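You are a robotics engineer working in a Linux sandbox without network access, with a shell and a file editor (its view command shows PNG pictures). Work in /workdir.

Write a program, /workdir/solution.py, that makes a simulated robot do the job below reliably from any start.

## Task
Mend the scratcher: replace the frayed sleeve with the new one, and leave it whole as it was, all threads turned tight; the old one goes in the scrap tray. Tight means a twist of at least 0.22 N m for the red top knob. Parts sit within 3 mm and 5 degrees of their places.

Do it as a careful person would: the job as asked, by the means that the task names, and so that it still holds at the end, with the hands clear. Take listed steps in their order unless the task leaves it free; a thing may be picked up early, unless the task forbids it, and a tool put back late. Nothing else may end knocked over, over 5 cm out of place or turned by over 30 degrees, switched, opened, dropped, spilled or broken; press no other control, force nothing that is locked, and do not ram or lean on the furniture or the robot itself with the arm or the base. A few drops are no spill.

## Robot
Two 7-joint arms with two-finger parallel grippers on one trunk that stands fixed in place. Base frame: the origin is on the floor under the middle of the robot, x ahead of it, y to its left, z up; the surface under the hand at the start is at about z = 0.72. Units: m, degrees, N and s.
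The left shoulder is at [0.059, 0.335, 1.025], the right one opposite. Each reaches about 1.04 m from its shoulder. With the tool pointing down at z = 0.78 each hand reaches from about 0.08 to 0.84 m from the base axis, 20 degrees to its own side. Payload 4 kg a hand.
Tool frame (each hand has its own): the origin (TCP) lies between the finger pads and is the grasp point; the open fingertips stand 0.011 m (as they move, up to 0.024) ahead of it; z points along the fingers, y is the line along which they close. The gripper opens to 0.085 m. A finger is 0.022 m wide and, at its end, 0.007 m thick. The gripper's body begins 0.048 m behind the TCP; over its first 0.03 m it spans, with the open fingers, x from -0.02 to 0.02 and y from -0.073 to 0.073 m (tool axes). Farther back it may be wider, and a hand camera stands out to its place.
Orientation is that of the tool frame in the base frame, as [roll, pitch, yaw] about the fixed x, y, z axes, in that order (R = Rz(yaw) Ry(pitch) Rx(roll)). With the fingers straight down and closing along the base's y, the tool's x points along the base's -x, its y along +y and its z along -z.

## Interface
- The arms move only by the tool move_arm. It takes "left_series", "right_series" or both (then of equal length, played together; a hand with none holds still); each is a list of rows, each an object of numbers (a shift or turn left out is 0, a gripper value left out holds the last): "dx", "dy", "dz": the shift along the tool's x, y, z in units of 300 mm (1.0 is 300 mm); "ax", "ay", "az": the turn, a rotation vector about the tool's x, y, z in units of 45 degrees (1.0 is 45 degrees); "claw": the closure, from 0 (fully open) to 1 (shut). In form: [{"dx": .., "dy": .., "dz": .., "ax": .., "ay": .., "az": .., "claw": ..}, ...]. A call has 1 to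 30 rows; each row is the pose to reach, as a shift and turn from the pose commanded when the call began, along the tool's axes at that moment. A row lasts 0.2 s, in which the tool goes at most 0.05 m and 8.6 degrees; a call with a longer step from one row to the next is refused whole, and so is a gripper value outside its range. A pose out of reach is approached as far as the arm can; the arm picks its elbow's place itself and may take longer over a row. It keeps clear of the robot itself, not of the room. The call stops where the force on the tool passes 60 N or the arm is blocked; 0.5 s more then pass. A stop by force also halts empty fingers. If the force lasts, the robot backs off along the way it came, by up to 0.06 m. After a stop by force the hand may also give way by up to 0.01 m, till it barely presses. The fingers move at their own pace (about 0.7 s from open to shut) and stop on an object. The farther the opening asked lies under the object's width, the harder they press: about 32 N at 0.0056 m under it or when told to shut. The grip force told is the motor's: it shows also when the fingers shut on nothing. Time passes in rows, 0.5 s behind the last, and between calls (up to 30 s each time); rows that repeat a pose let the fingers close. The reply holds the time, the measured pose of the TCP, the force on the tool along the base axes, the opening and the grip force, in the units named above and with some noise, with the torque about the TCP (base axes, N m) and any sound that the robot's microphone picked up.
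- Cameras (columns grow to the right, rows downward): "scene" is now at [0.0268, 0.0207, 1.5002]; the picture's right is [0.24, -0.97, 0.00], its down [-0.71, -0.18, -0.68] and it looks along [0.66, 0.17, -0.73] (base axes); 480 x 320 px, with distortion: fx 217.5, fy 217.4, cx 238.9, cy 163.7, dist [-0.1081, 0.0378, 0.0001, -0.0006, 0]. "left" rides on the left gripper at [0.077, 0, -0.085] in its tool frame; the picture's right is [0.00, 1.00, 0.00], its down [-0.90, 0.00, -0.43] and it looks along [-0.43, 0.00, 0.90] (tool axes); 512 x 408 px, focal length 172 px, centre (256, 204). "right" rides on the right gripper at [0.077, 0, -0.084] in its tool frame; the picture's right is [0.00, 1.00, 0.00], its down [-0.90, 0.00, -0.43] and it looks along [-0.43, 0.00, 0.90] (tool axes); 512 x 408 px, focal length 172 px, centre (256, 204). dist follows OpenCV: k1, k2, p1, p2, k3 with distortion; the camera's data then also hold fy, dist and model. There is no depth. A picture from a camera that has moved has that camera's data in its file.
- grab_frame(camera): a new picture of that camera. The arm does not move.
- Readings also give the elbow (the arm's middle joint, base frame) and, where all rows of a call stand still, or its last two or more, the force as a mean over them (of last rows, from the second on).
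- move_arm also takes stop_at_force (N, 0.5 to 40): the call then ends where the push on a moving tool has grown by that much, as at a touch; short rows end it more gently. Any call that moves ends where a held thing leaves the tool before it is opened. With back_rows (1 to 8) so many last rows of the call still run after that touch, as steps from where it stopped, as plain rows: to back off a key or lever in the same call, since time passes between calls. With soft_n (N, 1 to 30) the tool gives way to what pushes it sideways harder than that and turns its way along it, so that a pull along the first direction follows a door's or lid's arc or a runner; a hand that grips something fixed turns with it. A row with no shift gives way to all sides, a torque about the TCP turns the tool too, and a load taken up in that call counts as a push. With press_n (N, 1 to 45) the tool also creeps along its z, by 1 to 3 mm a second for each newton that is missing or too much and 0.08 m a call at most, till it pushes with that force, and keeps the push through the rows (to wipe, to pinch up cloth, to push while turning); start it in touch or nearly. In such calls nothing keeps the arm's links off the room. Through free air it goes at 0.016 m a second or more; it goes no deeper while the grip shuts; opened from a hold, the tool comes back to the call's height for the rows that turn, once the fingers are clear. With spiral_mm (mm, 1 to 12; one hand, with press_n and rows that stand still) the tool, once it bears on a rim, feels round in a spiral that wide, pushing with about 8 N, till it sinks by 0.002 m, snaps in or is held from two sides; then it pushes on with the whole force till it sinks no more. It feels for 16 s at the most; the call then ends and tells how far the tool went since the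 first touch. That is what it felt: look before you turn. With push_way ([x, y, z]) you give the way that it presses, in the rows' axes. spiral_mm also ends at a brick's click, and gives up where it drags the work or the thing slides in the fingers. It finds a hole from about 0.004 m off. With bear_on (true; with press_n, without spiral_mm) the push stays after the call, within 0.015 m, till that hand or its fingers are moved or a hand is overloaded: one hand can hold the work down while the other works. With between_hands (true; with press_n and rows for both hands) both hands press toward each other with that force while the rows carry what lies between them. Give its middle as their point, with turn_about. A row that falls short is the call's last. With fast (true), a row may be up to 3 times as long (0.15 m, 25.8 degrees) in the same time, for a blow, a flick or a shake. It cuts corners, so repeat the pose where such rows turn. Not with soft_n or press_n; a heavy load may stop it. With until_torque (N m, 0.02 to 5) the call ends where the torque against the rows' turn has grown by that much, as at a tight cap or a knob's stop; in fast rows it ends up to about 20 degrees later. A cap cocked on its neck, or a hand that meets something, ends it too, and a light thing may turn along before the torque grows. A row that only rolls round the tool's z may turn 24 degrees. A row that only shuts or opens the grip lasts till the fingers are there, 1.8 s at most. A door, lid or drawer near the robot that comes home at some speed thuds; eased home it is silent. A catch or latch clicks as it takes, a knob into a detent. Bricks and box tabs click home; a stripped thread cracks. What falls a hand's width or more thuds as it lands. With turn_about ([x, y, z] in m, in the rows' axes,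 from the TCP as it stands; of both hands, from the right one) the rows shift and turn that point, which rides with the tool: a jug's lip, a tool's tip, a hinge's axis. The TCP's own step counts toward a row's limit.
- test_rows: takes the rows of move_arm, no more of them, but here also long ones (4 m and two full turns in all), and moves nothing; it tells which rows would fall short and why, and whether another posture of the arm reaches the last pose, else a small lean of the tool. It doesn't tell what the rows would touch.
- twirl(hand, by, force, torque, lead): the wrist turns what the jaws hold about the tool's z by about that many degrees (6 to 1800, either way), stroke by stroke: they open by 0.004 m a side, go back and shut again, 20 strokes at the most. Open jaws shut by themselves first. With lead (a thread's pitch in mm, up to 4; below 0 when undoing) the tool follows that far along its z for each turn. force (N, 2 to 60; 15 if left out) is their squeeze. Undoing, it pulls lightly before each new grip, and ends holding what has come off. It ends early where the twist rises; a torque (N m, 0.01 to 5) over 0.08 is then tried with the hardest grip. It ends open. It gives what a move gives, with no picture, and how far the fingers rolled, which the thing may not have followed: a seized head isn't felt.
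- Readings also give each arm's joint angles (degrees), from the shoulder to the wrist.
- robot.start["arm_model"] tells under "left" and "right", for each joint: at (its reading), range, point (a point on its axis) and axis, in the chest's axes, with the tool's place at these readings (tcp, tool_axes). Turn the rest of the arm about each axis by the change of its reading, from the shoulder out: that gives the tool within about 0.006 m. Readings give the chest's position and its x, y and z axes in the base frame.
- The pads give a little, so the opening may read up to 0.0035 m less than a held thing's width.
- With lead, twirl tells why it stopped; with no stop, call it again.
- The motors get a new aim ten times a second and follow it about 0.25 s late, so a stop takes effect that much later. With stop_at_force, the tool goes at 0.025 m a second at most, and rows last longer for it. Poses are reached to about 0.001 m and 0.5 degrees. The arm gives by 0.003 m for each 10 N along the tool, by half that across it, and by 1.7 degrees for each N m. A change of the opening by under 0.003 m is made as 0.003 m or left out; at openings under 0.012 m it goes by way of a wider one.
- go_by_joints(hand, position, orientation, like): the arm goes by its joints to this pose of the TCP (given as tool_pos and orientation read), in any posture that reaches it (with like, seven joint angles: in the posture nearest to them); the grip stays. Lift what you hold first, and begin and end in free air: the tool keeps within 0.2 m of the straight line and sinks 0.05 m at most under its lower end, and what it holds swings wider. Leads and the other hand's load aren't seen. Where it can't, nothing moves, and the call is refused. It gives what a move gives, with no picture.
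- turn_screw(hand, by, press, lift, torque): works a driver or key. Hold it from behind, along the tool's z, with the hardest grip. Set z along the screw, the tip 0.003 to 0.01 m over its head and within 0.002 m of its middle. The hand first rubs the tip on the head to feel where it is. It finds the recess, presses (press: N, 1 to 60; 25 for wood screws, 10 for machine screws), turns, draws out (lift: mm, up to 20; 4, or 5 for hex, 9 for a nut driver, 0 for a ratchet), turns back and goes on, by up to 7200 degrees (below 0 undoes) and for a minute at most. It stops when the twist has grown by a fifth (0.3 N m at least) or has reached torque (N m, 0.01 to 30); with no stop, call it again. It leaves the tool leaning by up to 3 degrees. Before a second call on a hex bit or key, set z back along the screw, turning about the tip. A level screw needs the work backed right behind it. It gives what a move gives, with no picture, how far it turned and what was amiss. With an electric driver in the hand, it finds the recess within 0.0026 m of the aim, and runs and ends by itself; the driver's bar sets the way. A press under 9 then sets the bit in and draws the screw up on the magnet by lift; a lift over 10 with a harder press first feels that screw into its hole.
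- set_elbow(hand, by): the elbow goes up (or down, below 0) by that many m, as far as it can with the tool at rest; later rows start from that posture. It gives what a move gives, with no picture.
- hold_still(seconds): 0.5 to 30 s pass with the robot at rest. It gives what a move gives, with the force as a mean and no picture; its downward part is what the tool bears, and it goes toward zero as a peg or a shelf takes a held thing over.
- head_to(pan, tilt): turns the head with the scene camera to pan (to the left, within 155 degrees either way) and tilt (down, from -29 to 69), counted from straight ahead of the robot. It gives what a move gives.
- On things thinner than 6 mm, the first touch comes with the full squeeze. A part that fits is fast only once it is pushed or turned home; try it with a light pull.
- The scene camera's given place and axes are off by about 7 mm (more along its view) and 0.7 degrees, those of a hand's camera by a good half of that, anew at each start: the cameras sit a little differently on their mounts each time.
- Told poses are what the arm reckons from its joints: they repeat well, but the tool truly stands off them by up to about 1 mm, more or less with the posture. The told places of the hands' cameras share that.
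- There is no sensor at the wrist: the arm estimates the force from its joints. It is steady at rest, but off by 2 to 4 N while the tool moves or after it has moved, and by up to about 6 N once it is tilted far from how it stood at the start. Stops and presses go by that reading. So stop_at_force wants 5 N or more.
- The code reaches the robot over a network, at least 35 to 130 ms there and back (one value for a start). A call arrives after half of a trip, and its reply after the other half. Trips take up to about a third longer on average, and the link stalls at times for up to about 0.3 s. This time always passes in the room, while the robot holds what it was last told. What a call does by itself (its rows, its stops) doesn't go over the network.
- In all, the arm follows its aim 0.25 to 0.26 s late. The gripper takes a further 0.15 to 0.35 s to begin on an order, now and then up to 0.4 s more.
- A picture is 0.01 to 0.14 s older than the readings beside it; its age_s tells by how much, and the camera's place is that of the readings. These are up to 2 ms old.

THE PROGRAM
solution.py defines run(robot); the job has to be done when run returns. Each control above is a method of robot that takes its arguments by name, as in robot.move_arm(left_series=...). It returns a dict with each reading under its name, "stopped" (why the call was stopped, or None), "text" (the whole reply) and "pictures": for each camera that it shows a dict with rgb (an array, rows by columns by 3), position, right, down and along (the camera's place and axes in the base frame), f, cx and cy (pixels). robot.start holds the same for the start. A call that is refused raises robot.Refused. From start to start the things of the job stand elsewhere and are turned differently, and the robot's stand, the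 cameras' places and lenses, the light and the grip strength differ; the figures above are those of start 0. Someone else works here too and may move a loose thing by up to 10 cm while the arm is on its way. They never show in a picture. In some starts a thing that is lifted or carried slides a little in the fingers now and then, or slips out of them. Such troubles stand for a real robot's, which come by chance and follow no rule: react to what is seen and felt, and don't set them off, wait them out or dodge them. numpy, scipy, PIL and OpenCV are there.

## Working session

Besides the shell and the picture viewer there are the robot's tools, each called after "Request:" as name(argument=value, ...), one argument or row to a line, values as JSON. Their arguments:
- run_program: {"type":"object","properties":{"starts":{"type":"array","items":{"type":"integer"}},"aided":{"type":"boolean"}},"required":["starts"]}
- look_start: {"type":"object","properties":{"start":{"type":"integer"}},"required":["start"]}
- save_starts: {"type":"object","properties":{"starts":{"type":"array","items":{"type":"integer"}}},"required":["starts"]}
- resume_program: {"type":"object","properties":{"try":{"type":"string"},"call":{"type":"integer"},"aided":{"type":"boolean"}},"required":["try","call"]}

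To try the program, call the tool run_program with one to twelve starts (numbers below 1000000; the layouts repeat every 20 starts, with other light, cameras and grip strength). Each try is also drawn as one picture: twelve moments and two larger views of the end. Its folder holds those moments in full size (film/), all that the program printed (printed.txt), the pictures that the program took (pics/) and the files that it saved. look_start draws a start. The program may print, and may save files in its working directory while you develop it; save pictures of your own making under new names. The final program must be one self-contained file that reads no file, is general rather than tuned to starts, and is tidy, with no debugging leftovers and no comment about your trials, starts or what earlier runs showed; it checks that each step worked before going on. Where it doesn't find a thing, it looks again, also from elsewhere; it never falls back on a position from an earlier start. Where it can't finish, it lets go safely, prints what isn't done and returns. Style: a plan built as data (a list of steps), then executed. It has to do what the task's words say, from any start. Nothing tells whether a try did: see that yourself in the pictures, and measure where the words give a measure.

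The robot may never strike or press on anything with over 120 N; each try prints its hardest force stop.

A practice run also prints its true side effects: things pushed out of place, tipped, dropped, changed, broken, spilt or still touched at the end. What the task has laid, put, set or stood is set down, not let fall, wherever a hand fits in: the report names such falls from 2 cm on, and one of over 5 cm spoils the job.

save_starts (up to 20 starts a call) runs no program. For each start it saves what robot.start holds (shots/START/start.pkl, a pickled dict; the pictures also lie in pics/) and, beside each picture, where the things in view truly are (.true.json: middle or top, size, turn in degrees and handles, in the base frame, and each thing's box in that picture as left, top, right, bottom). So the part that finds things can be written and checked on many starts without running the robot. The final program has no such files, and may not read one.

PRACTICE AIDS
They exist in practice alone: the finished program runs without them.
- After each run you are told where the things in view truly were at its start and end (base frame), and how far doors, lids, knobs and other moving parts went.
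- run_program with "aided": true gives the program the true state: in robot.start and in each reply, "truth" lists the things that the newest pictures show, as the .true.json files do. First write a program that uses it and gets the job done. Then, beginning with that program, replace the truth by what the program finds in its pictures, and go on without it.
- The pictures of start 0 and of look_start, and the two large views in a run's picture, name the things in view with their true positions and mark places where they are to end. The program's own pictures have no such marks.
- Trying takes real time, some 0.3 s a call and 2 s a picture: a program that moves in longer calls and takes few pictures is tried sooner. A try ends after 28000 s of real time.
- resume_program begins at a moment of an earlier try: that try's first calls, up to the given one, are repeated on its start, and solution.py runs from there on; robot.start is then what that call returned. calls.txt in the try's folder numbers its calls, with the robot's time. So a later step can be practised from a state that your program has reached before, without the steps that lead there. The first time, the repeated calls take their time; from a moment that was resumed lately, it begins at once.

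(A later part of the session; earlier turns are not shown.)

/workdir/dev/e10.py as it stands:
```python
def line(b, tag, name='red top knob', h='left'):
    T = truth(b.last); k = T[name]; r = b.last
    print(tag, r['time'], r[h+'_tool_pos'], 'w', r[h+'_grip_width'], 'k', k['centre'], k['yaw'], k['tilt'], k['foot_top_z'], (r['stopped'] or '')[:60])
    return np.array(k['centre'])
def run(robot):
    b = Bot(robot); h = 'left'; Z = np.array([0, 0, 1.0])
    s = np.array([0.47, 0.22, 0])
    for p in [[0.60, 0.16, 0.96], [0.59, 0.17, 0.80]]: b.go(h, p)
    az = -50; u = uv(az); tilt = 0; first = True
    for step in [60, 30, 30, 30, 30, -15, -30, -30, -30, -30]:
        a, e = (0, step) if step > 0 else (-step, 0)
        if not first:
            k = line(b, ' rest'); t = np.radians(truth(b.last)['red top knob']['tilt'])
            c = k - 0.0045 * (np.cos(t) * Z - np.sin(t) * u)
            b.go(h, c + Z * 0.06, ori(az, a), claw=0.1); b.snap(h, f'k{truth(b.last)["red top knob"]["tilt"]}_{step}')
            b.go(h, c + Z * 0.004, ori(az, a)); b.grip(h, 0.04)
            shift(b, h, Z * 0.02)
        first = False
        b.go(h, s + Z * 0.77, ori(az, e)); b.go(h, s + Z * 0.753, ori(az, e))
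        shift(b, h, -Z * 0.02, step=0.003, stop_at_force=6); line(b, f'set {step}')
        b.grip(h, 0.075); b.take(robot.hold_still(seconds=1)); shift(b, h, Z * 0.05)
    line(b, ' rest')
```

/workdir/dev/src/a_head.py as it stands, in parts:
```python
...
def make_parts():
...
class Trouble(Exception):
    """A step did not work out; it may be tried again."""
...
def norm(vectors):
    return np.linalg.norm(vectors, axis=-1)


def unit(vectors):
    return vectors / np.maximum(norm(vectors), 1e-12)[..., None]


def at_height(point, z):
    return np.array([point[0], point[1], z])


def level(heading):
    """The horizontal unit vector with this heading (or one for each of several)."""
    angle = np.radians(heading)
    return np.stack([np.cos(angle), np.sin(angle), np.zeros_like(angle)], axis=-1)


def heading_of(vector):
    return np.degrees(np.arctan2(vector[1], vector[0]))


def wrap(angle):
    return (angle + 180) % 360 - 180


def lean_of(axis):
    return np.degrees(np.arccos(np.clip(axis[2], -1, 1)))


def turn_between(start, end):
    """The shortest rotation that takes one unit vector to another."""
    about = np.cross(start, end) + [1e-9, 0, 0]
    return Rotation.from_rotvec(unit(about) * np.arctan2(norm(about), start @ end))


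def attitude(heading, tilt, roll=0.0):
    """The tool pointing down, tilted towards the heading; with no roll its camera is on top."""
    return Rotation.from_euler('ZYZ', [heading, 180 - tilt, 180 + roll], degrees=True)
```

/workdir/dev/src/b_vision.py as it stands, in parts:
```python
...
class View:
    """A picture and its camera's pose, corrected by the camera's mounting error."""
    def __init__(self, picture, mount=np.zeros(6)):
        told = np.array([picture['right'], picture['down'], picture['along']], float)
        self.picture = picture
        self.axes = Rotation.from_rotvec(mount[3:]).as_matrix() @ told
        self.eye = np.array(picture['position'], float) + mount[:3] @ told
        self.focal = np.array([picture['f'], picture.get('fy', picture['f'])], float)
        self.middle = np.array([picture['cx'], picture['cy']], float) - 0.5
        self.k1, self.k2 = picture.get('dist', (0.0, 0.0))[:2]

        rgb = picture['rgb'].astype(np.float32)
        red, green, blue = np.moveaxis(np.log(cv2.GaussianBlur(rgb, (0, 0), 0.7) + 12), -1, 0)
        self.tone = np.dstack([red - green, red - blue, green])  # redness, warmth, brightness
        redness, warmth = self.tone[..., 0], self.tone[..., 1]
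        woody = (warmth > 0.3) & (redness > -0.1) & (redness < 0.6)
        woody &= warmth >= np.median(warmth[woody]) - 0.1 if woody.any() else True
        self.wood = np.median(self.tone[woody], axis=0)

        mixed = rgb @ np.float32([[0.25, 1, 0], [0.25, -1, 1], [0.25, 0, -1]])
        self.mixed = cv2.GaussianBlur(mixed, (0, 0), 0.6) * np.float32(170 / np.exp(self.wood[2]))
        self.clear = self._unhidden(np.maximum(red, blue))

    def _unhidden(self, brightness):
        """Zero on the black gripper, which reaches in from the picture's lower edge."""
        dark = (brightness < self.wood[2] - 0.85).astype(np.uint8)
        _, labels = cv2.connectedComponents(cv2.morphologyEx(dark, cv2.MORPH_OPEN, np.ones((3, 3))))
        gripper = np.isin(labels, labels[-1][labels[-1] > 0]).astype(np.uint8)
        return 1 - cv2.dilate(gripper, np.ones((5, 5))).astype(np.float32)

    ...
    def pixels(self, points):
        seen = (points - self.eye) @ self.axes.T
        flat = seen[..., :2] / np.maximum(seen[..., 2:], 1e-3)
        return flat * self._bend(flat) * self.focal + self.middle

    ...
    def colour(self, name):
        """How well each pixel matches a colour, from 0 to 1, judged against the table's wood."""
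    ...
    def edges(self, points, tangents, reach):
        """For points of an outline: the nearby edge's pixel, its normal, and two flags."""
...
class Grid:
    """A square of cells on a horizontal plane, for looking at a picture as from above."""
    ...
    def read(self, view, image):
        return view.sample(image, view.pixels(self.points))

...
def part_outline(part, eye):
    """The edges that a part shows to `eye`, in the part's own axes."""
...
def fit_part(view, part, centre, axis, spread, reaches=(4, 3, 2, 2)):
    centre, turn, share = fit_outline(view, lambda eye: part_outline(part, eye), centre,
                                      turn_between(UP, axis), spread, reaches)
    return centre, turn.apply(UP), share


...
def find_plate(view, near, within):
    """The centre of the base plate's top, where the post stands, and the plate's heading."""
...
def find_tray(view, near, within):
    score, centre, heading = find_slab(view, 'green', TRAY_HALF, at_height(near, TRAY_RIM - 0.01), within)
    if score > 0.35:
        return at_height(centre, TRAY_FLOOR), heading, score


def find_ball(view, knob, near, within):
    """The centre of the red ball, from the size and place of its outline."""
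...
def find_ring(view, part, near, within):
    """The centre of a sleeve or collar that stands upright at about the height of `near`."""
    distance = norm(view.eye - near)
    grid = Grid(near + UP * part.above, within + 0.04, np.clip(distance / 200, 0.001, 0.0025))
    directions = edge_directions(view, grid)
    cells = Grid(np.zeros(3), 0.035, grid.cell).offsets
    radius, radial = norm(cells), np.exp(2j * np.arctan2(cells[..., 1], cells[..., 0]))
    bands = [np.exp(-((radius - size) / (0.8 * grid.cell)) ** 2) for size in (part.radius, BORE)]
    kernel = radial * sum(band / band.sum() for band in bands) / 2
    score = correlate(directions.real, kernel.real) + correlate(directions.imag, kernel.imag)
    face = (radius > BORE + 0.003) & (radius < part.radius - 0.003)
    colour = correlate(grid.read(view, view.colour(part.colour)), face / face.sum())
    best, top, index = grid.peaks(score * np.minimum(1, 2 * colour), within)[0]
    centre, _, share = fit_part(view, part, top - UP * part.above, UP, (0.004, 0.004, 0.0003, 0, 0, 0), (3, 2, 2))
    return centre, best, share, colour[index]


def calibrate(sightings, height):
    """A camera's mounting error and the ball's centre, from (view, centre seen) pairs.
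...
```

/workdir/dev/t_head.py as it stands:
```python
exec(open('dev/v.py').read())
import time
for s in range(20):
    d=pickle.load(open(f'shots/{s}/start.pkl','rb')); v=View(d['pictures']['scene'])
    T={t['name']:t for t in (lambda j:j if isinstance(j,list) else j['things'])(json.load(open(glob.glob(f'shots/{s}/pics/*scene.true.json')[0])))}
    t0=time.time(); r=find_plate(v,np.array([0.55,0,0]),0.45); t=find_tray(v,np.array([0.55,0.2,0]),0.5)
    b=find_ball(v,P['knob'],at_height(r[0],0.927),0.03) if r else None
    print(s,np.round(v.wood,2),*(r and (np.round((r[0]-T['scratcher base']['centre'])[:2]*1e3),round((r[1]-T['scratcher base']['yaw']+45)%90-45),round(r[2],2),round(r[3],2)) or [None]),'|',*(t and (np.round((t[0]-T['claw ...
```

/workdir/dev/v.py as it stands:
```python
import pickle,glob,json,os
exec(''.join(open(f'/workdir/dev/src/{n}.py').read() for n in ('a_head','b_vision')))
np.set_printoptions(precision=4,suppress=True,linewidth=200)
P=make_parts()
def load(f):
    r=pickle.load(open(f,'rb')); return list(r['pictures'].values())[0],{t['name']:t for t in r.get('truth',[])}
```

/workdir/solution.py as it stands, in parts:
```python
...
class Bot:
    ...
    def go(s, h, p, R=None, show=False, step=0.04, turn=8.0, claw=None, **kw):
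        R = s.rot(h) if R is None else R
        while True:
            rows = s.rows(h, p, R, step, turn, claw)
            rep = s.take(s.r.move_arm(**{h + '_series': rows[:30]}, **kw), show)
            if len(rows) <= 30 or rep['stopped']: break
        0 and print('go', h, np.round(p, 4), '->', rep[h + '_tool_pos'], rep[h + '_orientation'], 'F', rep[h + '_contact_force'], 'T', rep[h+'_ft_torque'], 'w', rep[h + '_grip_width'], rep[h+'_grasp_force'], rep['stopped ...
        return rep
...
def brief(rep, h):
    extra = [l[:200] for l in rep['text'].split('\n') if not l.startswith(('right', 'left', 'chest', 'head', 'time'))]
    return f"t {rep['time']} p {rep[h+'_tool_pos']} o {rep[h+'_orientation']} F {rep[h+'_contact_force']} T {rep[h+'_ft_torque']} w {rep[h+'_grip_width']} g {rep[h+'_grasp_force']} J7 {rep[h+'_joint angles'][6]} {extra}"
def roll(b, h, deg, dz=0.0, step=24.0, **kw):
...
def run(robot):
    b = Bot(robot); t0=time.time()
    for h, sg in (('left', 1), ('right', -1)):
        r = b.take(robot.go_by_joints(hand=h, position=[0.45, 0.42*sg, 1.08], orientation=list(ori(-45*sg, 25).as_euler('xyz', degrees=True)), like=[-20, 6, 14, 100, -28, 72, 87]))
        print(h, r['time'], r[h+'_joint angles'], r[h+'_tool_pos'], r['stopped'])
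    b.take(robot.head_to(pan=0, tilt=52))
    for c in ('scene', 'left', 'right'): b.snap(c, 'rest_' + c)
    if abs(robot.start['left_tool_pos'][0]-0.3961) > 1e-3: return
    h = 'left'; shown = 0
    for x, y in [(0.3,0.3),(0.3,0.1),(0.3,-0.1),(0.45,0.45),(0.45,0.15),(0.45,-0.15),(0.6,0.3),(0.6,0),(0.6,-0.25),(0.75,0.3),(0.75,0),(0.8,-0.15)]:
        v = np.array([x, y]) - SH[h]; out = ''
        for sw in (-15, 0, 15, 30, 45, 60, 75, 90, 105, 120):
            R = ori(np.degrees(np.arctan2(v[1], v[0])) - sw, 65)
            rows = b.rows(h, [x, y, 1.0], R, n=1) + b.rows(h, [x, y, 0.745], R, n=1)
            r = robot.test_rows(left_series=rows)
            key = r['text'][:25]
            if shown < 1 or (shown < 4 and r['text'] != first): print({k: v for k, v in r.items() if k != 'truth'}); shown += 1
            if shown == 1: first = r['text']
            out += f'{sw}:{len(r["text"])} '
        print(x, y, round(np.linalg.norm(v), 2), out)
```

```bash
cd /workdir; python3 - <<'E'
s=open('dev/src/b_vision.py').read()
a=s.index("        redness, warmth = self.tone[..., 0]"); b=s.index("        mixed = rgb @")
s=s[:a]+"        self.wood = self._table_tone()\n"+s[b:]
s=s.replace('''    def _unhidden(''','''    def _table_tone(self):
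        """The tone of the wood: of all that lies about the table's middle it is the warmest."""
        tones = Grid(np.array([0.55, 0.0, TABLE]), 0.4, 0.01).read(self, self.tone).reshape(-1, 3)
        tones = tones[(tones[:, 2] > 2) & (tones[:, 0] < 0.65)]
        if len(tones) < 50:
            tones = self.tone.reshape(-1, 3)
        return np.median(tones[tones[:, 1] > np.percentile(tones[:, 1], 92) - 0.3], axis=0)

    def _unhidden(''')
open('dev/src/b_vision.py','w').write(s)
E
python3 dev/t_head.py; cat > dev/t_cal.py <<'E'
exec(open('dev/v.py').read())
S=[]
for f in sorted(glob.glob('runs/003_start0/top*.pkl'))+['runs/002_start0/side0.pkl','runs/015_start0/rest_left.pkl']:
    p,T=load(f); v=View(p); b=find_ball(v,P['knob'],np.array([0.654,0.107,0.927]),0.05); print(f,np.round(v.wood,2),b,round(norm(v.eye-b[0]),3) if b else 0)
    if b: S.append((v,b[0]))
m,c,e,k=calibrate(S,0.927); print(m[:3]*1e3,np.degrees(m[3:]),c,e,k)
names={'blue':'blue sleeve','collar':'wooden collar','frayed':'frayed sleeve'}
for f in sorted(glob.glob('runs/008_start0/*.pkl')):
    n=os.path.basename(f)[:-4]
    if n=='scene': continue
    p,T=load(f); v=View(p,m); out=n.ljust(12)+str(np.round(v.wood,2))
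    r=find_plate(v,np.array([0.66,0.1,0]),0.12)
    out+=f' plate {np.round((r[0]-c)[:2]*1e3,1)} {r[2]:.2f} {r[3]:.2f}' if r else ' no plate'
    k=n.split('_')[0]
    if k in names and names[k] in T:
        t=np.array(T[names[k]]['centre']); q=find_ring(v,P[k],t+[0.02,0.01,0],0.12); out+=f' ring {np.round((q[0]-t)*1e3,1)} '+' '.join(f'{a:.2f}' for a in q[1:])
        if n.endswith('up'):
            q=fit_part(v,P[k],t+[0.002,0,0.002],UP,(.005,.005,.005,5,5,0),(8,5,3,2,2)); out+=f' held {np.round((q[0]-t)*1e3,1)} {np.round(np.degrees(q[1][:2]),1)} {q[2]:.2f} true {T[names[k]]["tilt"]}'
    print(out)
E
python3 dev/t_cal.py
```

```text
0 [0.26 0.7  4.87] [-4. -6.] -1 0.72 0.66 | [-10. -15.] 90.0 0.86 | [ 89.  12. 103.] 0.95 0.5
1 [0.35 0.89 4.78] [15.  1.] 0 0.8 0.92 | [15.  5.] 90.0 0.89 | [  9.  -3. 177.] 1.0 0.4
2 [0.27 0.7  4.69] [6. 3.] -1 0.79 0.76 | [0. 0.] 90.0 0.86 | [ 49.  -7. 131.] 0.98 0.4
3 [0.22 0.66 4.88] [ 1. 16.] 0 0.8 0.76 | [-5. 20.] 90.0 0.92 | [ 30. -14. 147.] 1.0 0.4
4 [0.25 0.7  4.79] [  1. -12.] 0 0.82 0.78 | [-10. -25.] 90.0 0.9 | [ 26.  -7. 147.] 1.0 0.4
5 [0.29 0.77 4.74] [ 2. -4.] 1 0.79 0.72 | [-15. -10.] 90.0 0.85 | [ 48.  -9. 135.] 0.98 0.4
6 [0.26 0.71 5.01] [-12.   3.] 0 0.79 0.96 | [-10.  10.] 90.0 0.91 | [ 21.  -6. 166.] 1.0 0.4
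7 [0.21 0.64 4.91] [-1.  0.] -1 0.84 0.77 | [-5. -5.] 90.0 0.93 | [ 17.  -3. 163.] 1.0 0.4
8 [0.29 0.8  4.81] [4. 8.] 0 0.8 0.62 | [-5.  5.] 90.0 0.93 | [ 19.  -5. 157.] 1.0 0.4
9 [0.26 0.71 4.7 ] [17.  5.] 0 0.78 0.74 | [10. -5.] 90.0 0.9 | [ 54.   7. 121.] 1.0 0.4
10 [0.22 0.6  4.77] [-1. -9.] -3 0.75 0.56 | [-10. -15.] 90.0 0.84 | [ 22.   5. 156.] 0.97 0.5
11 [0.18 0.64 4.88] [10. 14.] 0 0.75 0.59 | [-5. 10.] 90.0 0.94 | [ 29.  -1. 141.] 1.0 0.4
12 [0.28 0.73 4.62] [4. 6.] 0 0.83 0.74 | [-5.  0.] 90.0 0.93 | [ 20. -11. 141.] 1.0 0.4
13 [0.25 0.71 4.76] [ 8. 11.] 1 0.84 0.76 | [-5.  5.] 90.0 0.94 | [ 17.  -5. 150.] 0.98 0.4
14 [0.25 0.71 4.8 ] [ 10. -13.] 0 0.82 0.79 | [  0. -10.] 90.0 0.91 | [ 19.   5. 159.] 1.0 0.4
15 [0.27 0.69 4.84] [5. 0.] 1 0.74 0.92 | [-5.  0.] 90.0 0.88 | [ 24.  -8. 157.] 0.98 0.4
16 [0.15 0.52 4.88] [ 1. -9.] -1 0.8 0.84 | [  0. -10.] 90.0 0.94 | [ 11.  -1. 168.] 1.0 0.4
17 [0.22 0.66 5.  ] [14.  4.] 0 0.81 0.68 | [10.  5.] 90.0 0.93 | [ 13.  -5. 166.] 1.0 0.4
18 [0.23 0.67 4.94] [ -7. -15.] 0 0.76 0.89 | [ -5. -10.] 90.0 0.91 | [ 40. -10. 148.] 1.0 0.4
19 [0.28 0.8  4.91] [-14. -11.] 1 0.73 0.69 | [ -5. -15.] 90.0 0.9 | [ 39.  -6. 151.] 0.98 0.4
runs/003_start0/top0.pkl [0.23 0.68 5.12] (array([0.6534, 0.109 , 0.9291]), np.float64(1.0)) 0.172
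runs/003_start0/top1.pkl [0.23 0.68 5.12] (array([0.6529, 0.1092, 0.9308]), np.float64(1.0)) 0.118
runs/003_start0/top2.pkl [0.23 0.68 5.1 ] (array([0.6529, 0.109 , 0.9309]), np.float64(1.0)) 0.118
runs/003_start0/top3.pkl [0.22 0.66 5.14] (array([0.6582, 0.1022, 0.9366]), np.float64(1.0)) 0.118
runs/002_start0/side0.pkl [0.21 0.64 5.01] (array([0.6545, 0.1079, 0.9308]), np.float64(0.7636363636363637)) 0.2
runs/015_start0/rest_left.pkl [0.25 0.69 4.97] None 0
[-3.7651 -0.528   6.7599] [ 0.2105 -0.1461  0.4045] [0.6539 0.1056 0.9275] 0.0023159042690592386 -0.14387416219689686
blue_at     [0.22 0.68 5.22] no plate ring [ 0.8 -2.3 -0.1] 0.86 0.51 0.89
blue_far    [0.22 0.68 5.25] plate [0.2 0.5] 0.70 0.87 ring [ 1.5 -1.6 -0.1] 0.86 0.82 0.80
blue_pre    [0.22 0.67 5.25] plate [1. 0.] 0.44 0.58 ring [ 1.8 -1.2 -0.2] 0.79 0.50 0.76
blue_set    [0.22 0.65 5.19] plate [2.8 5.4] 0.30 0.75 ring [ 0.2 -2.2  0. ] 0.89 0.52 0.71
blue_set2   [0.22 0.66 5.19] plate [1.7 4.3] 0.32 0.70 ring [-0.1 -2.  -0.1] 0.94 0.61 0.84
blue_up     [0.22 0.68 5.21] no plate ring [ 0.3 -1.8 -0.2] 0.79 0.50 0.87 held [ 1.1 -1.9 -3.1] [0.3 0.2] 0.85 true 0
collar_at   [0.23 0.68 5.24] plate [-0.8  1.6] 0.36 0.72 ring [ 1.  -0.7 -0.2] 0.53 0.64 1.00
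collar_far  [0.22 0.67 5.27] plate [0.5 0.6] 0.78 0.99 ring [ 0.2  0.1 -0. ] 0.51 0.72 1.00
collar_pre  [0.22 0.67 5.34] plate [-1.5  0. ] 0.55 0.55 ring [ 0.9  0.2 -0.1] 0.53 0.62 1.00
collar_set  [0.22 0.66 5.28] no plate ring [ 0.8 -2.2 -0.1] 0.69 0.48 1.00
collar_set2 [0.22 0.67 5.18] no plate ring [ 1.  -1.4 -0.1] 0.78 0.74 1.00
collar_up   [0.23 0.68 5.19] no plate ring [ 1.3 -1.5 -0.2] 0.62 0.58 1.00 held [ 1.2 -1.8 -2.6] [-0.4  0.9] 0.82 true 0
frayed_at   [0.24 0.7  5.23] plate [-1.5  1.5] 0.39 0.68 ring [ 1.2 -0.3 -0.2] 0.42 0.41 0.91
frayed_far  [0.22 0.67 5.2 ] plate [0.2 0.6] 0.78 0.96 ring [ 0.4 -0.7 -0. ] 0.32 0.77 0.80
frayed_pre  [0.23 0.67 5.23] no plate ring [ 1.2  0.5 -0.2] 0.43 0.44 0.52
frayed_set  [0.24 0.68 4.99] plate [1.3 3.2] 0.49 0.94 ring [ 0.6 -0.6 -0.1] 0.52 0.51 0.44
frayed_set2 [0.24 0.69 4.96] plate [4.2 1.5] 0.67 0.60 ring [ 0.9  0.3 -0. ] 0.81 0.65 0.95
frayed_up   [0.22 0.67 5.17] no plate ring [ 1.5 -0.9 -0.1] 0.69 0.59 0.78 held [1.6 0.2 1.2] [-1.  -0.5] 0.61 true 0
post0       [0.22 0.68 5.21] plate [ 72.4 -42.6] 0.74 0.61
post1       [0.22 0.68 5.17] plate [ 72.7 -41.3] 0.70 0.57
```

```bash
cd /workdir; cat > dev/t2.py <<'E'
exec(open('dev/v.py').read())
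ims=[]
for f in sorted(glob.glob('runs/003_start0/top*.pkl'))+['runs/002_start0/side0.pkl','runs/005_start0/lifted.pkl']:
    p,T=load(f); v=View(p); c=np.array(T['red top knob']['centre'])-[0,0,.0045]; b=find_ball(v,P['knob'],c,0.05); print(f,p['position'],p['along'],p['down'],p['age_s'],p['f'],c,b[0],round(norm(v.eye-b[0]),4),round(norm(v.eye-c),4))
    pts,t=part_outline(P['knob'],np.array([0,0,norm(v.eye-b[0])])); R=turn_between(UP,unit(v.eye-b[0])); fo,n,vis,g=v.edges(b[0]+R.apply(pts),R.apply(t),2)
    print(np.round(np.sum((fo-v.pixels(b[0]+R.apply(pts)))*n,1)[::3],2))
E
python3 dev/t2.py; grep -n "top" runs/003_start0/solution.py | tail -5; cat runs/003_start0/pics/*left.json | head -30
```

```text
runs/003_start0/top0.pkl [0.5774 0.1056 1.0835] [ 0.4287  0.0006 -0.9034] [ 0.9034 -0.0011  0.4287] 0.046 172.4 [0.654  0.107  0.9275] [0.6534 0.109  0.9291] 0.1722 0.1738
[-0.1   0.17  0.12  0.21 -0.03 -0.01 -0.04  0.05  0.04 -0.   -0.07  0.1   0.24  0.08  0.05 -0.31 -0.01 -0.2   0.13 -0.01]
runs/003_start0/top1.pkl [0.5772 0.1068 1.0211] [ 0.4312 -0.0002 -0.9023] [ 0.9023 -0.0004  0.4312] 0.044 172.4 [0.654  0.107  0.9275] [0.6529 0.1092 0.9308] 0.1179 0.1211
[ 0.05  0.14 -0.08  0.54 -0.04 -0.11  0.11 -0.29 -0.06  0.05  0.13  0.1   0.08 -0.05  0.07  0.15 -0.12 -0.2  -0.23 -0.05]
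runs/003_start0/top2.pkl [0.5771 0.1059 1.0211] [ 0.4315 -0.0027 -0.9021] [0.9021 0.0005 0.4315] 0.034 172.4 [0.654  0.107  0.9275] [0.6529 0.109  0.9309] 0.1179 0.1211
[ 0.13  0.14 -0.03 -0.31 -0.16 -0.37 -0.2  -0.31 -0.15  0.02  0.26  0.13  0.01 -0.32 -0.11 -0.16 -0.34 -0.25 -0.21  0.03]
runs/003_start0/top3.pkl [0.7323 0.1035 1.0284] [-0.4312  0.0231 -0.9019] [-0.9022 -0.0203  0.4308] 0.015 172.4 [0.654  0.107  0.9325] [0.6582 0.1022 0.9366] 0.118 0.1239
[-0.03 -0.04 -0.09 -0.    0.05  0.39  0.1   0.04 -0.14  0.08 -0.07 -0.08 -0.04 -0.01  0.05  0.28  0.27 -0.07 -0.04 -0.05]
runs/002_start0/side0.pkl [0.4602 0.1072 0.8852] [ 0.9427  0.0058 -0.3334] [ 0.3335 -0.0012  0.9428] 0.021 172.4 [0.654  0.107  0.9275] [0.6545 0.1079 0.9308] 0.1996 0.1984
[ 0.06 -0.1  -0.02  0.09  0.06 -0.1  -0.07  1.17  0.01  0.07 -2.    0.56  0.35 -2.   -0.23 -0.02 -0.06  0.06  0.15  0.17]
runs/005_start0/lifted.pkl [0.6155 0.1719 1.0517] [ 0.2164 -0.37   -0.9035] [ 0.4537 -0.7813  0.4287] 0.046 172.4 [0.654  0.105  0.9605] [0.6565 0.1084 0.9643] 0.1155 0.1195
[-0.18  0.24  0.21 -0.4   0.23 -0.11 -0.26  0.58 -0.12  0.14 -0.84  0.63  0.8   0.31 -0.14 -0.06 -0.01  0.16 -0.13  0.04]
50:        if t['name'] in ('red top knob', 'scratcher base', 'blue sleeve'): print('     ', t['name'], t['centre'], t['yaw'], t['tilt'], t['foot_top_z'])
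57:    b.snap('left', 'top0')
59:    b.snap('left', 'top1')
61:    b.snap('left', 'top2')
67:    b.snap('left', 'top3')
{"position": [0.3194, 0.2342, 1.2043], "right": [0.001, 1.0, 0.0002], "down": [0.9024, -0.001, 0.4309], "along": [0.4309, -0.0002, -0.9024], "f": 172.4, "cx": 256.0, "cy": 204.0, "age_s": 0.021}{"position": [0.5774, 0.1056, 1.0835], "right": [0.0007, 1.0, 0.001], "down": [0.9034, -0.0011, 0.4287], "along": [0.4287, 0.0006, -0.9034], "f": 172.4, "cx": 256.0, "cy": 204.0, "age_s": 0.046}{"position": [0.5772, 0.1068, 1.0211], "right": [0.0005, 1.0, 0.0001], "down": [0.9023, -0.0004, 0.4312], "along": [0.4312, -0.0002, -0.9023], "f": 172.4, "cx": 256.0, "cy": 204.0, "age_s": 0.044}{"position": [0.5771, 0.1059, 1.0211], "right": [0.0007, 1.0, -0.0027], "down": [0.9021, 0.0005, 0.4315], "along": [0.4315, -0.0027, -0.9021], "f": 172.4, "cx": 256.0, "cy": 204.0, "age_s": 0.034}{"position": [0.7333, 0.1044, 1.0224], "right": [-0.0138, -0.9999, -0.0021], "down": [-0.9034, 0.0115, 0.4289], "along": [-0.4288, 0.0078, -0.9034], "f": 172.4, "cx": 256.0, "cy": 204.0, "age_s": 0.018}{"position": [0.7319, 0.1041, 1.0229], "right": [-0.0097, -0.9999, -0.0082], "down": [-0.9031, 0.0053, 0.4294], "along": [-0.4293, 0.0116, -0.9031], "f": 172.4, "cx": 256.0, "cy": 204.0, "age_s": 0.039}{"position": [0.7323, 0.1039, 1.0237], "right": [-0.0059, -0.9999, -0.0145], "down": [-0.9015, -0.001, 0.4329], "along": [-0.4328, 0.0156, -0.9014], "f": 172.4, "cx": 256.0, "cy": 204.0, "age_s": 0.017}{"position": [0.7329, 0.1033, 1.0238], "right": [-0.0057, -0.9997, -0.0228], "down": [-0.8994, -0.0049, 0.4371], "along": [-0.4371, 0.023, -0.8992], "f": 172.4, "cx": 256.0, "cy": 204.0, "age_s": 0.046}{"position": [0.7323, 0.1037, 1.0253], "right": [0.003, -0.9997, -0.0221], "down": [-0.9027,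 -0.0122, 0.4301], "along": [-0.4302, 0.0186, -0.9025], "f": 172.4, "cx": 256.0, "cy": 204.0, "age_s": 0.047}{"position": [0.7324, 0.1043, 1.0263], "right": [0.0046, -0.9998, -0.0202], "down": [-0.9022, -0.013, 0.4312], "along": [-0.4314, 0.0162, -0.902], "f": 172.4, "cx": 256.0, "cy": 204.0, "age_s": 0.022}{"position": [0.7325, 0.1038, 1.0275], "right": [0.0076, -0.9996, -0.0278], "down": [-0.9018, -0.0189, 0.4317], "along": [-0.4321, 0.0218, -0.9016], "f": 172.4, "cx": 256.0, "cy": 204.0, "age_s": 0.015}{"position": [0.7323, 0.1035, 1.0284], "right": [0.0083, -0.9995, -0.0296], "down": [-0.9022, -0.0203, 0.4308], "along": [-0.4312, 0.0231, -0.9019], "f": 172.4, "cx": 256.0, "cy": 204.0, "age_s": 0.015}{"position": [0.7323, 0.1035, 1.0284], "right": [0.0083, -0.9995, -0.0296], "down": [-0.9022, -0.0203, 0.4308], "along": [-0.4312, 0.0231, -0.9019], "f": 172.4, "cx": 256.0, "cy": 204.0, "age_s": 0.015}
```

```bash
cd /workdir/dev/src; cat > c_arm.py <<'E'
# ---------------------------------------------------------------- the arms

OPEN = 0.085
WRIST = 0.31  # from the TCP back to the wrist
HIGH = STUD_TOP + 0.07  # a TCP this high clears the whole scratcher
GUARD = 12.0  # N: ends a move that should meet nothing
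SIDE_TILT = 65.0  # sleeves are held from the side, so that the post can pass through them
REST_JOINTS = [-20, 6, 14, 100, -28, 72, 87]

# The open hand and the wrist as spheres in tool axes: x, y, z, radius.
HAND = np.array([[0, y, z, r] for side in (-1, 1) for y, z, r in (
    (0.047 * side, 0.0, 0.014), (0.053 * side, -0.033, 0.02), (0.053 * side, -0.065, 0.022))]
    + [[0, 0, -0.09, 0.042], [0.077, 0, -0.095, 0.028]]
    + [[0, 0, z, 0.05] for z in np.arange(-0.14, -0.35, -0.04)])


class Dropped(Trouble):
    """The part has left the fingers."""


class Link:
    """The robot's controls, keeping the newest readings."""

    def __init__(self, robot):
        self.robot = robot
        self.readings = dict(robot.start)

    def call(self, control, **arguments):
        try:
            reply = getattr(self.robot, control)(**arguments)
        except self.robot.Refused as refusal:
            raise Trouble(f'{control} was refused: {refusal}') from refusal
        self.readings.update(reply)
        return reply

    def look(self, camera, mount=np.zeros(6)):
        return View(self.call('grab_frame', camera=camera)['pictures'][camera], mount)


class Arm:
    """One arm with its hand, its camera and the part that it holds."""

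    def __init__(self, link, side):
        self.link, self.side = link, side
        self.sign = 1 if side == 'left' else -1
        self.shoulder = np.array([0.06, 0.335 * self.sign, 1.025])
        self.mount = np.zeros(6)
        self.resting = False
        self.load = None
        self.load_centre, self.load_axis = np.zeros(3), -UP  # in tool axes
        self.aim = self.pose()  # rows count from the commanded pose, which is kept here

    def read(self, name):
        return np.array(self.link.readings[f'{self.side}_{name}'], float)

    def pose(self):
        return self.read('tool_pos'), Rotation.from_euler('xyz', self.read('orientation'), degrees=True)

    def look(self):
        return self.link.look(self.side, self.mount)

    def distance(self, point):
        return norm((point - self.shoulder)[:2])

    def reaches(self, position, rotation):
        return 0.29 < norm(position - rotation.apply(UP * WRIST) - self.shoulder) < 0.727

    def heading(self, point, swing):
        """The heading at a point that is swung inwards by so much from straight out."""
        return heading_of(point - self.shoulder) - self.sign * swing

    def swing(self, position, rotation):
        return wrap(self.sign * (self.heading(position, 0) - heading_of(rotation.apply([0, 1.0, 0])) - 90))

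    def easy_swing(self, point):
        return np.interp(self.distance(point), [0.36, 0.5, 0.6, 0.7, 0.8, 0.9], [85, 55, 45, 40, 35, 25])

    def _between(self, start, end, pace):
        """Poses along a straight line, turning the way that keeps the wrist from winding up."""
        yaw = wrap(self.heading(end[0], 0) - self.heading(start[0], 0))
        yaw -= self.sign * (self.swing(*end) - self.swing(*start))
        rest = (start[1].inv() * Rotation.from_euler('z', -yaw, degrees=True) * end[1]).as_rotvec()
        count = int(max(norm(end[0] - start[0]) / pace, (abs(yaw) + np.degrees(norm(rest))) / 8)) + 1
        return [(start[0] + share * (end[0] - start[0]),
                 Rotation.from_euler('z', share * yaw, degrees=True) * start[1] * Rotation.from_rotvec(share * rest))
                for share in np.arange(1, count + 1) / count]

    @staticmethod
    def row(shift=(0, 0, 0), turn=(0, 0, 0)):
        return dict(zip(('dx', 'dy', 'dz', 'ax', 'ay', 'az'),
                        [float(s) / 0.3 for s in shift] + [float(t) / 45 for t in turn]))

    def play(self, rows, end, **options):
        """Run rows that lead to the pose `end`; tells why they stopped, if they did."""
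        self.resting = False
        stopped = self.link.call('move_arm', **{f'{self.side}_series': rows}, **options)['stopped']
        position, rotation = self.pose()
        miss, twist = position - end[0], (rotation * end[1].inv()).as_rotvec()
        if stopped or 'press_n' in options or norm(miss) > 0.004 or norm(twist) > 0.03:
            self.aim = position, rotation
        else:
            share = 0.25 if norm(self.read('contact_force')) < 6 else 0.0
            self.aim = end[0] + share * miss, Rotation.from_rotvec(share * twist) * end[1]
        part = self.load
        if part and ('left the tool' in (stopped or '') or self.read('grip_width') < 2 * part.radius - 0.0068):
            self.load, part.place = None, 'unknown'
            part.centre = position
            raise Dropped(f'the {part.name} slipped out of the {self.side} hand')
        return stopped

    def try_move(self, *poses, pace=0.04, **options):
        """Go through the poses in straight lines; tells why it stopped short, if it did."""
        path = []
        for start, end in zip((self.aim,) + poses, poses):
            path += self._between(start, end, pace)
        while path:
            position, rotation = self.aim
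            turns = [(rotation.inv() * pose[1]).as_rotvec(degrees=True) for pose in path[:30]]
            count = next((i for i, turn in enumerate(turns) if norm(turn) > 160), len(turns))
            rows = [self.row(rotation.inv().apply(pose[0] - position), turn)
                    for pose, turn in zip(path[:count], turns)]
            stopped = self.play(rows, path[count - 1], **options)
            if stopped:
                return stopped
            if norm(self.aim[0] - path[count - 1][0]) > 0.008:
                return 'the pose is out of reach'
            path = path[count:]
        return None

    def move(self, *poses, **options):
        stopped = self.try_move(*poses, **options)
        if stopped:
            raise Trouble(f'the {self.side} arm did not get there: {stopped}')

    def creep(self, *poses):
        """A slow move among the things, which a light touch ends."""
        self.move(*poses, pace=0.01, stop_at_force=GUARD)

    def shifted(self, shift):
        return self.aim[0] + shift, self.aim[1]

    def lower(self, depth, force=6.0):
        """Go down by at most `depth`; tells whether something was touched."""
        return bool(self.try_move(self.shifted(-UP * depth), pace=0.005, stop_at_force=force))

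    def travel(self, position, rotation):
        """Go to a pose above the things, by way of a safe height."""
        here, held = self.aim
        poses = [(position, rotation)]
        if norm((position - here)[:2]) > 0.03:
            for spot, turn in ((position, rotation), (here, held)):
                lifted = at_height(spot, max(spot[2], HIGH))
                while not self.reaches(lifted, turn) and lifted[2] > max(spot[2], HIGH - 0.015):
                    lifted = lifted - UP * 0.005
                poses.insert(0, (lifted, turn))
        self.move(*poses)

    def grip(self, width):
        self.play([{'claw': 1 - width / OPEN}], self.aim)
        return float(self.read('grip_width'))

    def rest(self):
        """Go to a pose from which the arm neither hides the table nor hinders the other arm."""
        if self.resting:
            return
        if self.aim[0][2] < HIGH + 0.06:
            self.try_move((at_height(self.aim[0], HIGH + 0.06), self.aim[1]))
        position, rotation = np.array([0.45, 0.42 * self.sign, 1.08]), attitude(-45 * self.sign, 25)
        try:
            self.link.call('go_by_joints', hand=self.side, position=position.tolist(), like=REST_JOINTS,
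                           orientation=rotation.as_euler('xyz', degrees=True).tolist())
        finally:
            self.aim = self.pose()
        self.move((position, rotation))
        self.resting = True

    def note_load(self, part, centre, axis):
        position, rotation = self.pose()
        self.load, part.place = part, 'hand'
        self.load_centre, self.load_axis = rotation.inv().apply(centre - position), rotation.inv().apply(axis)

    def load_pose(self):
        """Centre and axis of the held part."""
        position, rotation = self.pose()
        return position + rotation.apply(self.load_centre), rotation.apply(self.load_axis)

    def placing(self, centre, rotation):
        """The pose with this rotation that brings the held part's centre to a place."""
        return centre - rotation.apply(self.load_centre), rotation

    def upright(self, rotation):
        """The nearest rotation in which the held part stands upright."""
        return turn_between(rotation.apply(self.load_axis), UP) * rotation

    def feel_down(self, force, width_mm):
        """Press the held part down and let it feel round for the post."""
        way = self.aim[1].inv().apply(-UP).tolist()
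        self.play([self.row()] * 3, self.aim, press_n=force, spiral_mm=width_mm, push_way=way)

    def room_to_turn(self, centre, sense):
        """How far the hand can turn about the vertical through `centre` (+1: anticlockwise)."""
        position, rotation = self.aim
        if lean_of(rotation.apply(-UP)) < 5:
            return max(0.0, 165 + sense * self.sign * self.read('joint angles')[6])
        for angle in range(0, 150, 2):
            turn = Rotation.from_euler('z', sense * (angle + 2), degrees=True)
            pose = centre + turn.apply(position - centre), turn * rotation
            if not self.reaches(*pose) or -sense * self.sign * self.swing(*pose) > 70:
                break
        return angle

    def revolve(self, centre, angle, rise=0.0, step=24.0, **options):
        """Turn about the vertical through `centre`, anticlockwise from above, while rising."""
        position, rotation = self.aim
        way = rotation.inv().apply(UP)
        if lean_of(-way) < 5:
            way, centre = -UP, position
        else:
            step = min(step, 8.0)
            options['turn_about'] = rotation.inv().apply(centre - position).tolist()
        count = int(abs(angle) / step) + 1
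        rows = [self.row(way * rise * i / count, way * angle * i / count) for i in range(1, count + 1)]
        turn = Rotation.from_rotvec(rotation.apply(way) * angle, degrees=True)
        return self.play(rows, (centre + turn.apply(position - centre) + UP * rise, turn * rotation), **options)


E
cat > d_job.py <<'E'
# ---------------------------------------------------------------- the job

def box_gap(points, centre, heading, half):
    """Horizontal distance from points to a rectangle."""
    offsets = (points - centre) @ np.array([level(heading), level(heading + 90)]).T
    return norm(np.maximum(abs(offsets) - half, 0))


class Job:
    """What is known of the scene, and the steps that change it."""

    def __init__(self, robot):
        self.link = Link(robot)
        self.arms = {side: Arm(self.link, side) for side in ('left', 'right')}
        self.parts = make_parts()
        self.post = self.plate_heading = self.tray = self.tray_heading = None
        self.head_error = np.zeros(3)
        self.map = self.free = self.clutter = None

    # -- the scene

    def move_post(self, post, heading=None):
        self.post = at_height(post, PLATE_TOP)
        self.plate_heading = self.plate_heading if heading is None else heading
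        for part in self.parts.values():
            if part.place == 'post':
                part.centre = at_height(post, part.seat if part.centre is None else part.centre[2])

    def draw_map(self, view):
        """Distances to the table's edges and things, and to the tall things that are not ours."""
        grid = self.map = Grid(np.array([0.55, 0.0, TABLE]), 0.8, 0.01)
        redness, warmth, light = np.moveaxis(grid.read(view, view.tone) - view.wood, -1, 0)
        wood = ((abs(redness) < 0.2) & (abs(warmth) < 0.24) & (light > -0.7)).astype(np.uint8)
        wood = cv2.morphologyEx(cv2.medianBlur(wood, 3), cv2.MORPH_OPEN, np.ones((3, 3)))
        labels = cv2.connectedComponents(wood, connectivity=4)[1]
        round_plate = labels[(norm(grid.points - self.post) < 0.25) & (labels > 0)]
        table = (labels == np.bincount(round_plate).argmax()).astype(np.uint8)
        self.free = cv2.distanceTransform(table, cv2.DIST_L2, 5) * grid.cell
        hull = cv2.fillConvexPoly(np.zeros_like(table), cv2.convexHull(cv2.findNonZero(table)), 1)
        foreign = (hull > 0) & (warmth < -0.35) & (light > -0.2)
        foreign &= box_gap(grid.points, self.post, self.plate_heading, PLATE_HALF) > 0.03
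        foreign = cv2.morphologyEx(foreign.astype(np.uint8), cv2.MORPH_OPEN, np.ones((3, 3)))
        self.clutter = cv2.distanceTransform(1 - foreign, cv2.DIST_L2, 5) * grid.cell

    def on_map(self, values, points):
        cells = np.round((points - self.map.points[0, 0])[..., :2] / self.map.cell).astype(int)
        return values[tuple(np.moveaxis(np.clip(cells, 0, len(values) - 1), -1, 0))]

    def room(self, poses, part):
        """The least gap between the hand in these poses and all things but `part`."""
        points = np.concatenate([position + rotation.apply(HAND[:, :3]) for position, rotation in poses])
        things = [(box_gap(points, self.post, self.plate_heading, PLATE_HALF), PLATE_TOP),
                  (box_gap(points, self.tray, self.tray_heading, TRAY_HALF), TRAY_RIM),
                  (self.on_map(self.clutter, points) + 0.3 * (points[:, 2] - TABLE), TABLE + 0.27)]
        things += [(norm((points - other.centre)[:, :2]) - 0.035, other.centre[2] + max(other.above, 0.028 * (other.axis[2] < 0.9)))
                   for other in self.parts.values() if other is not part and other.place in ('table', 'tray')]
        if norm((poses[0][0] - self.post)[:2]) > 0.03:
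            things.append((norm((points - self.post)[:, :2]) - 0.03, STUD_TOP + 0.03))
        gaps = [np.hypot(np.maximum(gap, 0), np.maximum(points[:, 2] - top, 0)) for gap, top in things]
        return np.min(np.array(gaps) - np.tile(HAND[:, 3], len(poses)))

    # -- how to take hold

    @staticmethod
    def grasp(part, centre, heading, tilt):
        """The tool's pose on a part that stands upright at `centre`."""
        rotation = attitude(heading, tilt)
        if part.is_ball:
            return centre - rotation.apply(UP * (0.008 + 0.00012 * abs(tilt))), rotation
        if part.above < 0.02:  # only the fingertips' lower corners can hold a thin part
            return centre + UP * 0.0135 - level(heading) * 0.007, rotation
        return centre + UP * 0.015, rotation

    @staticmethod
    def way_in(position, rotation):
        """The poses from which a grasp is looked at: from above the things, and from close by."""
        ahead = rotation.apply(UP) * [1, 1, 0]
        near = position - ahead * 0.075 + UP * (0.045 - 0.03 * norm(ahead))
        top = max(near[2], HIGH - 0.02)
        return (at_height(near - ahead * 0.35 * (top - near[2]), top), rotation), (near, rotation)

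    def tilts(self, arm, part):
        """The knob is held from straight above if the arm gets there, else from nearly so."""
        if not part.is_ball:
            return SIDE_TILT
        upright = at_height(self.post, HIGH - 0.018), attitude(0, 0)
        return 0.0 if arm.reaches(*upright) else 35.0

    def approach(self, arm, part, centre, tilt):
        """The heading from which the hand best gets at a place, and the room that it has there."""
        choices = []
        for change in (0, 15, -15, 30, -30, 45, -45, 60, -60, 75):
            swing = arm.easy_swing(centre) + change
            pose = self.grasp(part, centre, arm.heading(centre, swing), tilt)
            poses = [pose, *self.way_in(*pose), (at_height(pose[0], HIGH - 0.02), pose[1])]
            if (10 if tilt > 45 else -60) <= swing <= 115 and all(arm.reaches(*each) for each in poses):
                room = self.room(poses, part)
                choices.append((min(room, 0.025) - abs(change) * 1e-4, arm.heading(centre, swing), room))
                if room > 0.025:
                    break
        return max(choices)[1:] if choices else (None, -1.0)

    def heading_for(self, arm, part, centre, tilt):
        heading, _ = self.approach(arm, part, centre, tilt)
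        if heading is None:
            raise Trouble(f'the {arm.side} arm cannot get the {part.name} at {np.round(centre, 2)}')
        return heading

    def choose_arm(self, part, *places):
        """The arm that gets at all the places best; the other one goes to rest."""
        def merit(arm):
            room = min(self.approach(arm, part, place, self.tilts(arm, part))[1] for place in places)
            return 20 * min(room, 0.01) - max(arm.distance(place) for place in places) + 0.03 * (not arm.resting)
        return self.use(max(self.arms.values(), key=merit))

    def use(self, arm):
        for other in self.arms.values():
            if other is not arm:
                other.rest()
        return arm

    def free_spot(self, arm, part, near, arms=()):
        """A clear place on the table for a part, where it hinders none of the other steps."""
        needed = []
        for other in self.parts.values():
            if other is not part and other.place == 'table':
                needed += [(each, other, other.centre) for each in self.arms.values()
                           if each.distance(other.centre) < 0.65]
        bottom = self.parts['new']
        needed += [(each, bottom, at_height(self.post, bottom.seat)) for each in self.arms.values()]
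        needed.append((self.arms['left'], bottom, self.tray + UP * bottom.below))
        points = []
        for each, other, centre in needed:
            tilt = self.tilts(each, other)
            heading, _ = self.approach(each, other, centre, tilt)
            if heading is not None:
                pose = self.grasp(other, centre, heading, tilt)
                points += [position + rotation.apply(HAND[:, :3]) for position, rotation in (pose, self.way_in(*pose)[1])]
        points = np.concatenate(points)
        points = points[points[:, 2] - 0.06 < TABLE + part.below + part.above]

        spots, free = self.map.points[::2, ::2].reshape(-1, 3), self.free[::2, ::2].ravel()
        gap = np.minimum(free, box_gap(spots, self.post, self.plate_heading, PLATE_HALF))
        gap = np.minimum(gap, box_gap(spots, self.tray, self.tray_heading, TRAY_HALF))
        for other in self.parts.values():
            if other is not part and other.place == 'table':
                gap = np.minimum(gap, norm((spots - other.centre)[:, :2]) - 0.05)
        cost = norm((spots - near)[:, :2]) - 1.5 * np.minimum(gap, 0.11) - 0.7 * np.minimum(free, 0.16)
        cost += np.maximum(norm((spots - arm.shoulder)[:, :2]) - 0.5, 0) * 0.7
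        cost += [0.15 * np.any(norm((points - spot)[:, :2]) < 0.085) for spot in spots]
        tried = []
        for index in [i for i in np.argsort(cost) if gap[i] > 0.065][:250]:
            centre = spots[index] + UP * part.below
            room = min(self.approach(each, part, centre, self.tilts(each, part))[1] for each in (arm, *arms))
            tried.append((room, index))
            if room > 0.022:
                break
        if not tried or max(tried)[0] < 0:
            raise Trouble(f'there is no free place for the {part.name}')
        return spots[max(tried)[1]] + UP * part.below

    # -- looking

    def head_plate(self):
        """Where the head camera has the post now, or None if the plate is hidden."""
        plate = find_plate(self.link.look('scene'), self.post + self.head_error, 0.13)
        return plate and (plate[0] - self.head_error, plate[1])

    def track(self, arm, part):
        """Measure a part anew with the hand camera; tells how far it is from where it was thought."""
        view, before = arm.look(), part.centre
        found = (find_ball if part.is_ball else find_ring)(view, part, before, 0.12)
        if not found:
            raise Trouble(f'the {part.name} is not to be seen')
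        if part.place == 'post':
            plate = find_plate(view, found[0], 0.015)
            if plate and norm((plate[0] - found[0])[:2]) < 0.005:
                self.move_post(*plate[:2])
            else:
                self.move_post(found[0])
        part.centre = found[0]
        return norm(part.centre - before)

    def track_load(self, arm):
        """Measure how the part sits in the fingers."""
        part, view = arm.load, arm.look()
        centre, axis = arm.load_pose()
        if part.is_ball:
            found = find_ball(view, part, centre, 0.02)
            centre = found and found[0]
        else:
            centre, axis, share = fit_part(view, part, centre, axis, (0.004, 0.004, 0.004, 4, 4, 0), (8, 5, 3, 2, 2))
            centre = centre if share > 0.4 else None
        if centre is None:
            raise Trouble(f'the {part.name} does not sit in the fingers as it should')
        arm.note_load(part, centre, axis)

    def see_post(self, arm, part):
        """Measure the post with the empty hand, turned as it will be when it brings the part."""
        for _ in range(4):
            centre, tilt = at_height(self.post, part.seat), self.tilts(arm, part)
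            position, rotation = self.grasp(part, centre, self.heading_for(arm, part, centre, tilt), tilt)
            arm.travel(at_height(position - rotation.apply(UP) * [0.11, 0.11, 0], HIGH - 0.02), rotation)
            plate = find_plate(arm.look(), self.post, 0.12) or self.head_plate()
            if not plate:
                break
            moved = norm((plate[0] - self.post)[:2])
            self.move_post(*plate[:2])
            if moved < 0.01:
                return
        raise Trouble('the post is not to be seen')

    def search(self, part):
        """Look for a part all over the table."""
        for arm in self.arms.values():
            arm.rest()
        for side in ('right', 'left'):
            view = self.arms[side].look()
            near = np.array([0.55, 0.25 * self.arms[side].sign, TABLE + part.below])
            found = (find_ball if part.is_ball else find_ring)(view, part, near, 0.45)
            if found:
                part.place, part.centre = 'table', found[0]
                return
        raise Trouble(f'the {part.name} is nowhere to be seen')

    # -- handling

    def reach_round(self, arm, part):
        """Bring the open fingers round a part, looking at it again at each stage."""
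        if arm.read('grip_width') < OPEN - 0.004:
            arm.grip(OPEN)
        for _ in range(5):
            tilt = self.tilts(arm, part)
            heading = self.heading_for(arm, part, part.centre, tilt)
            arm.travel(*self.way_in(*self.grasp(part, part.centre, heading, tilt))[0])
            if self.track(arm, part) > 0.02:
                continue
            near = self.way_in(*self.grasp(part, part.centre, heading, tilt))[1]
            if norm(near[0] - arm.aim[0]) > 0.03:
                arm.creep(near)
                if self.track(arm, part) > 0.012:
                    continue
            arm.creep(self.grasp(part, part.centre, heading, tilt))
            if self.track(arm, part) < 0.008:
                return
        raise Trouble(f'the {part.name} does not stay in its place')

    def close_on(self, arm, part):
        """Close the fingers, which centres the part between them, and check that it is there."""
        width = arm.grip(2 * part.radius - 0.009)
        if abs(width - 2 * part.radius) > 0.005:
            raise Trouble(f'the fingers missed the {part.name}')
        arm.note_load(part, part.centre, part.axis)
        arm.load_centre[1] = 0.0

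    def take(self, arm, part):
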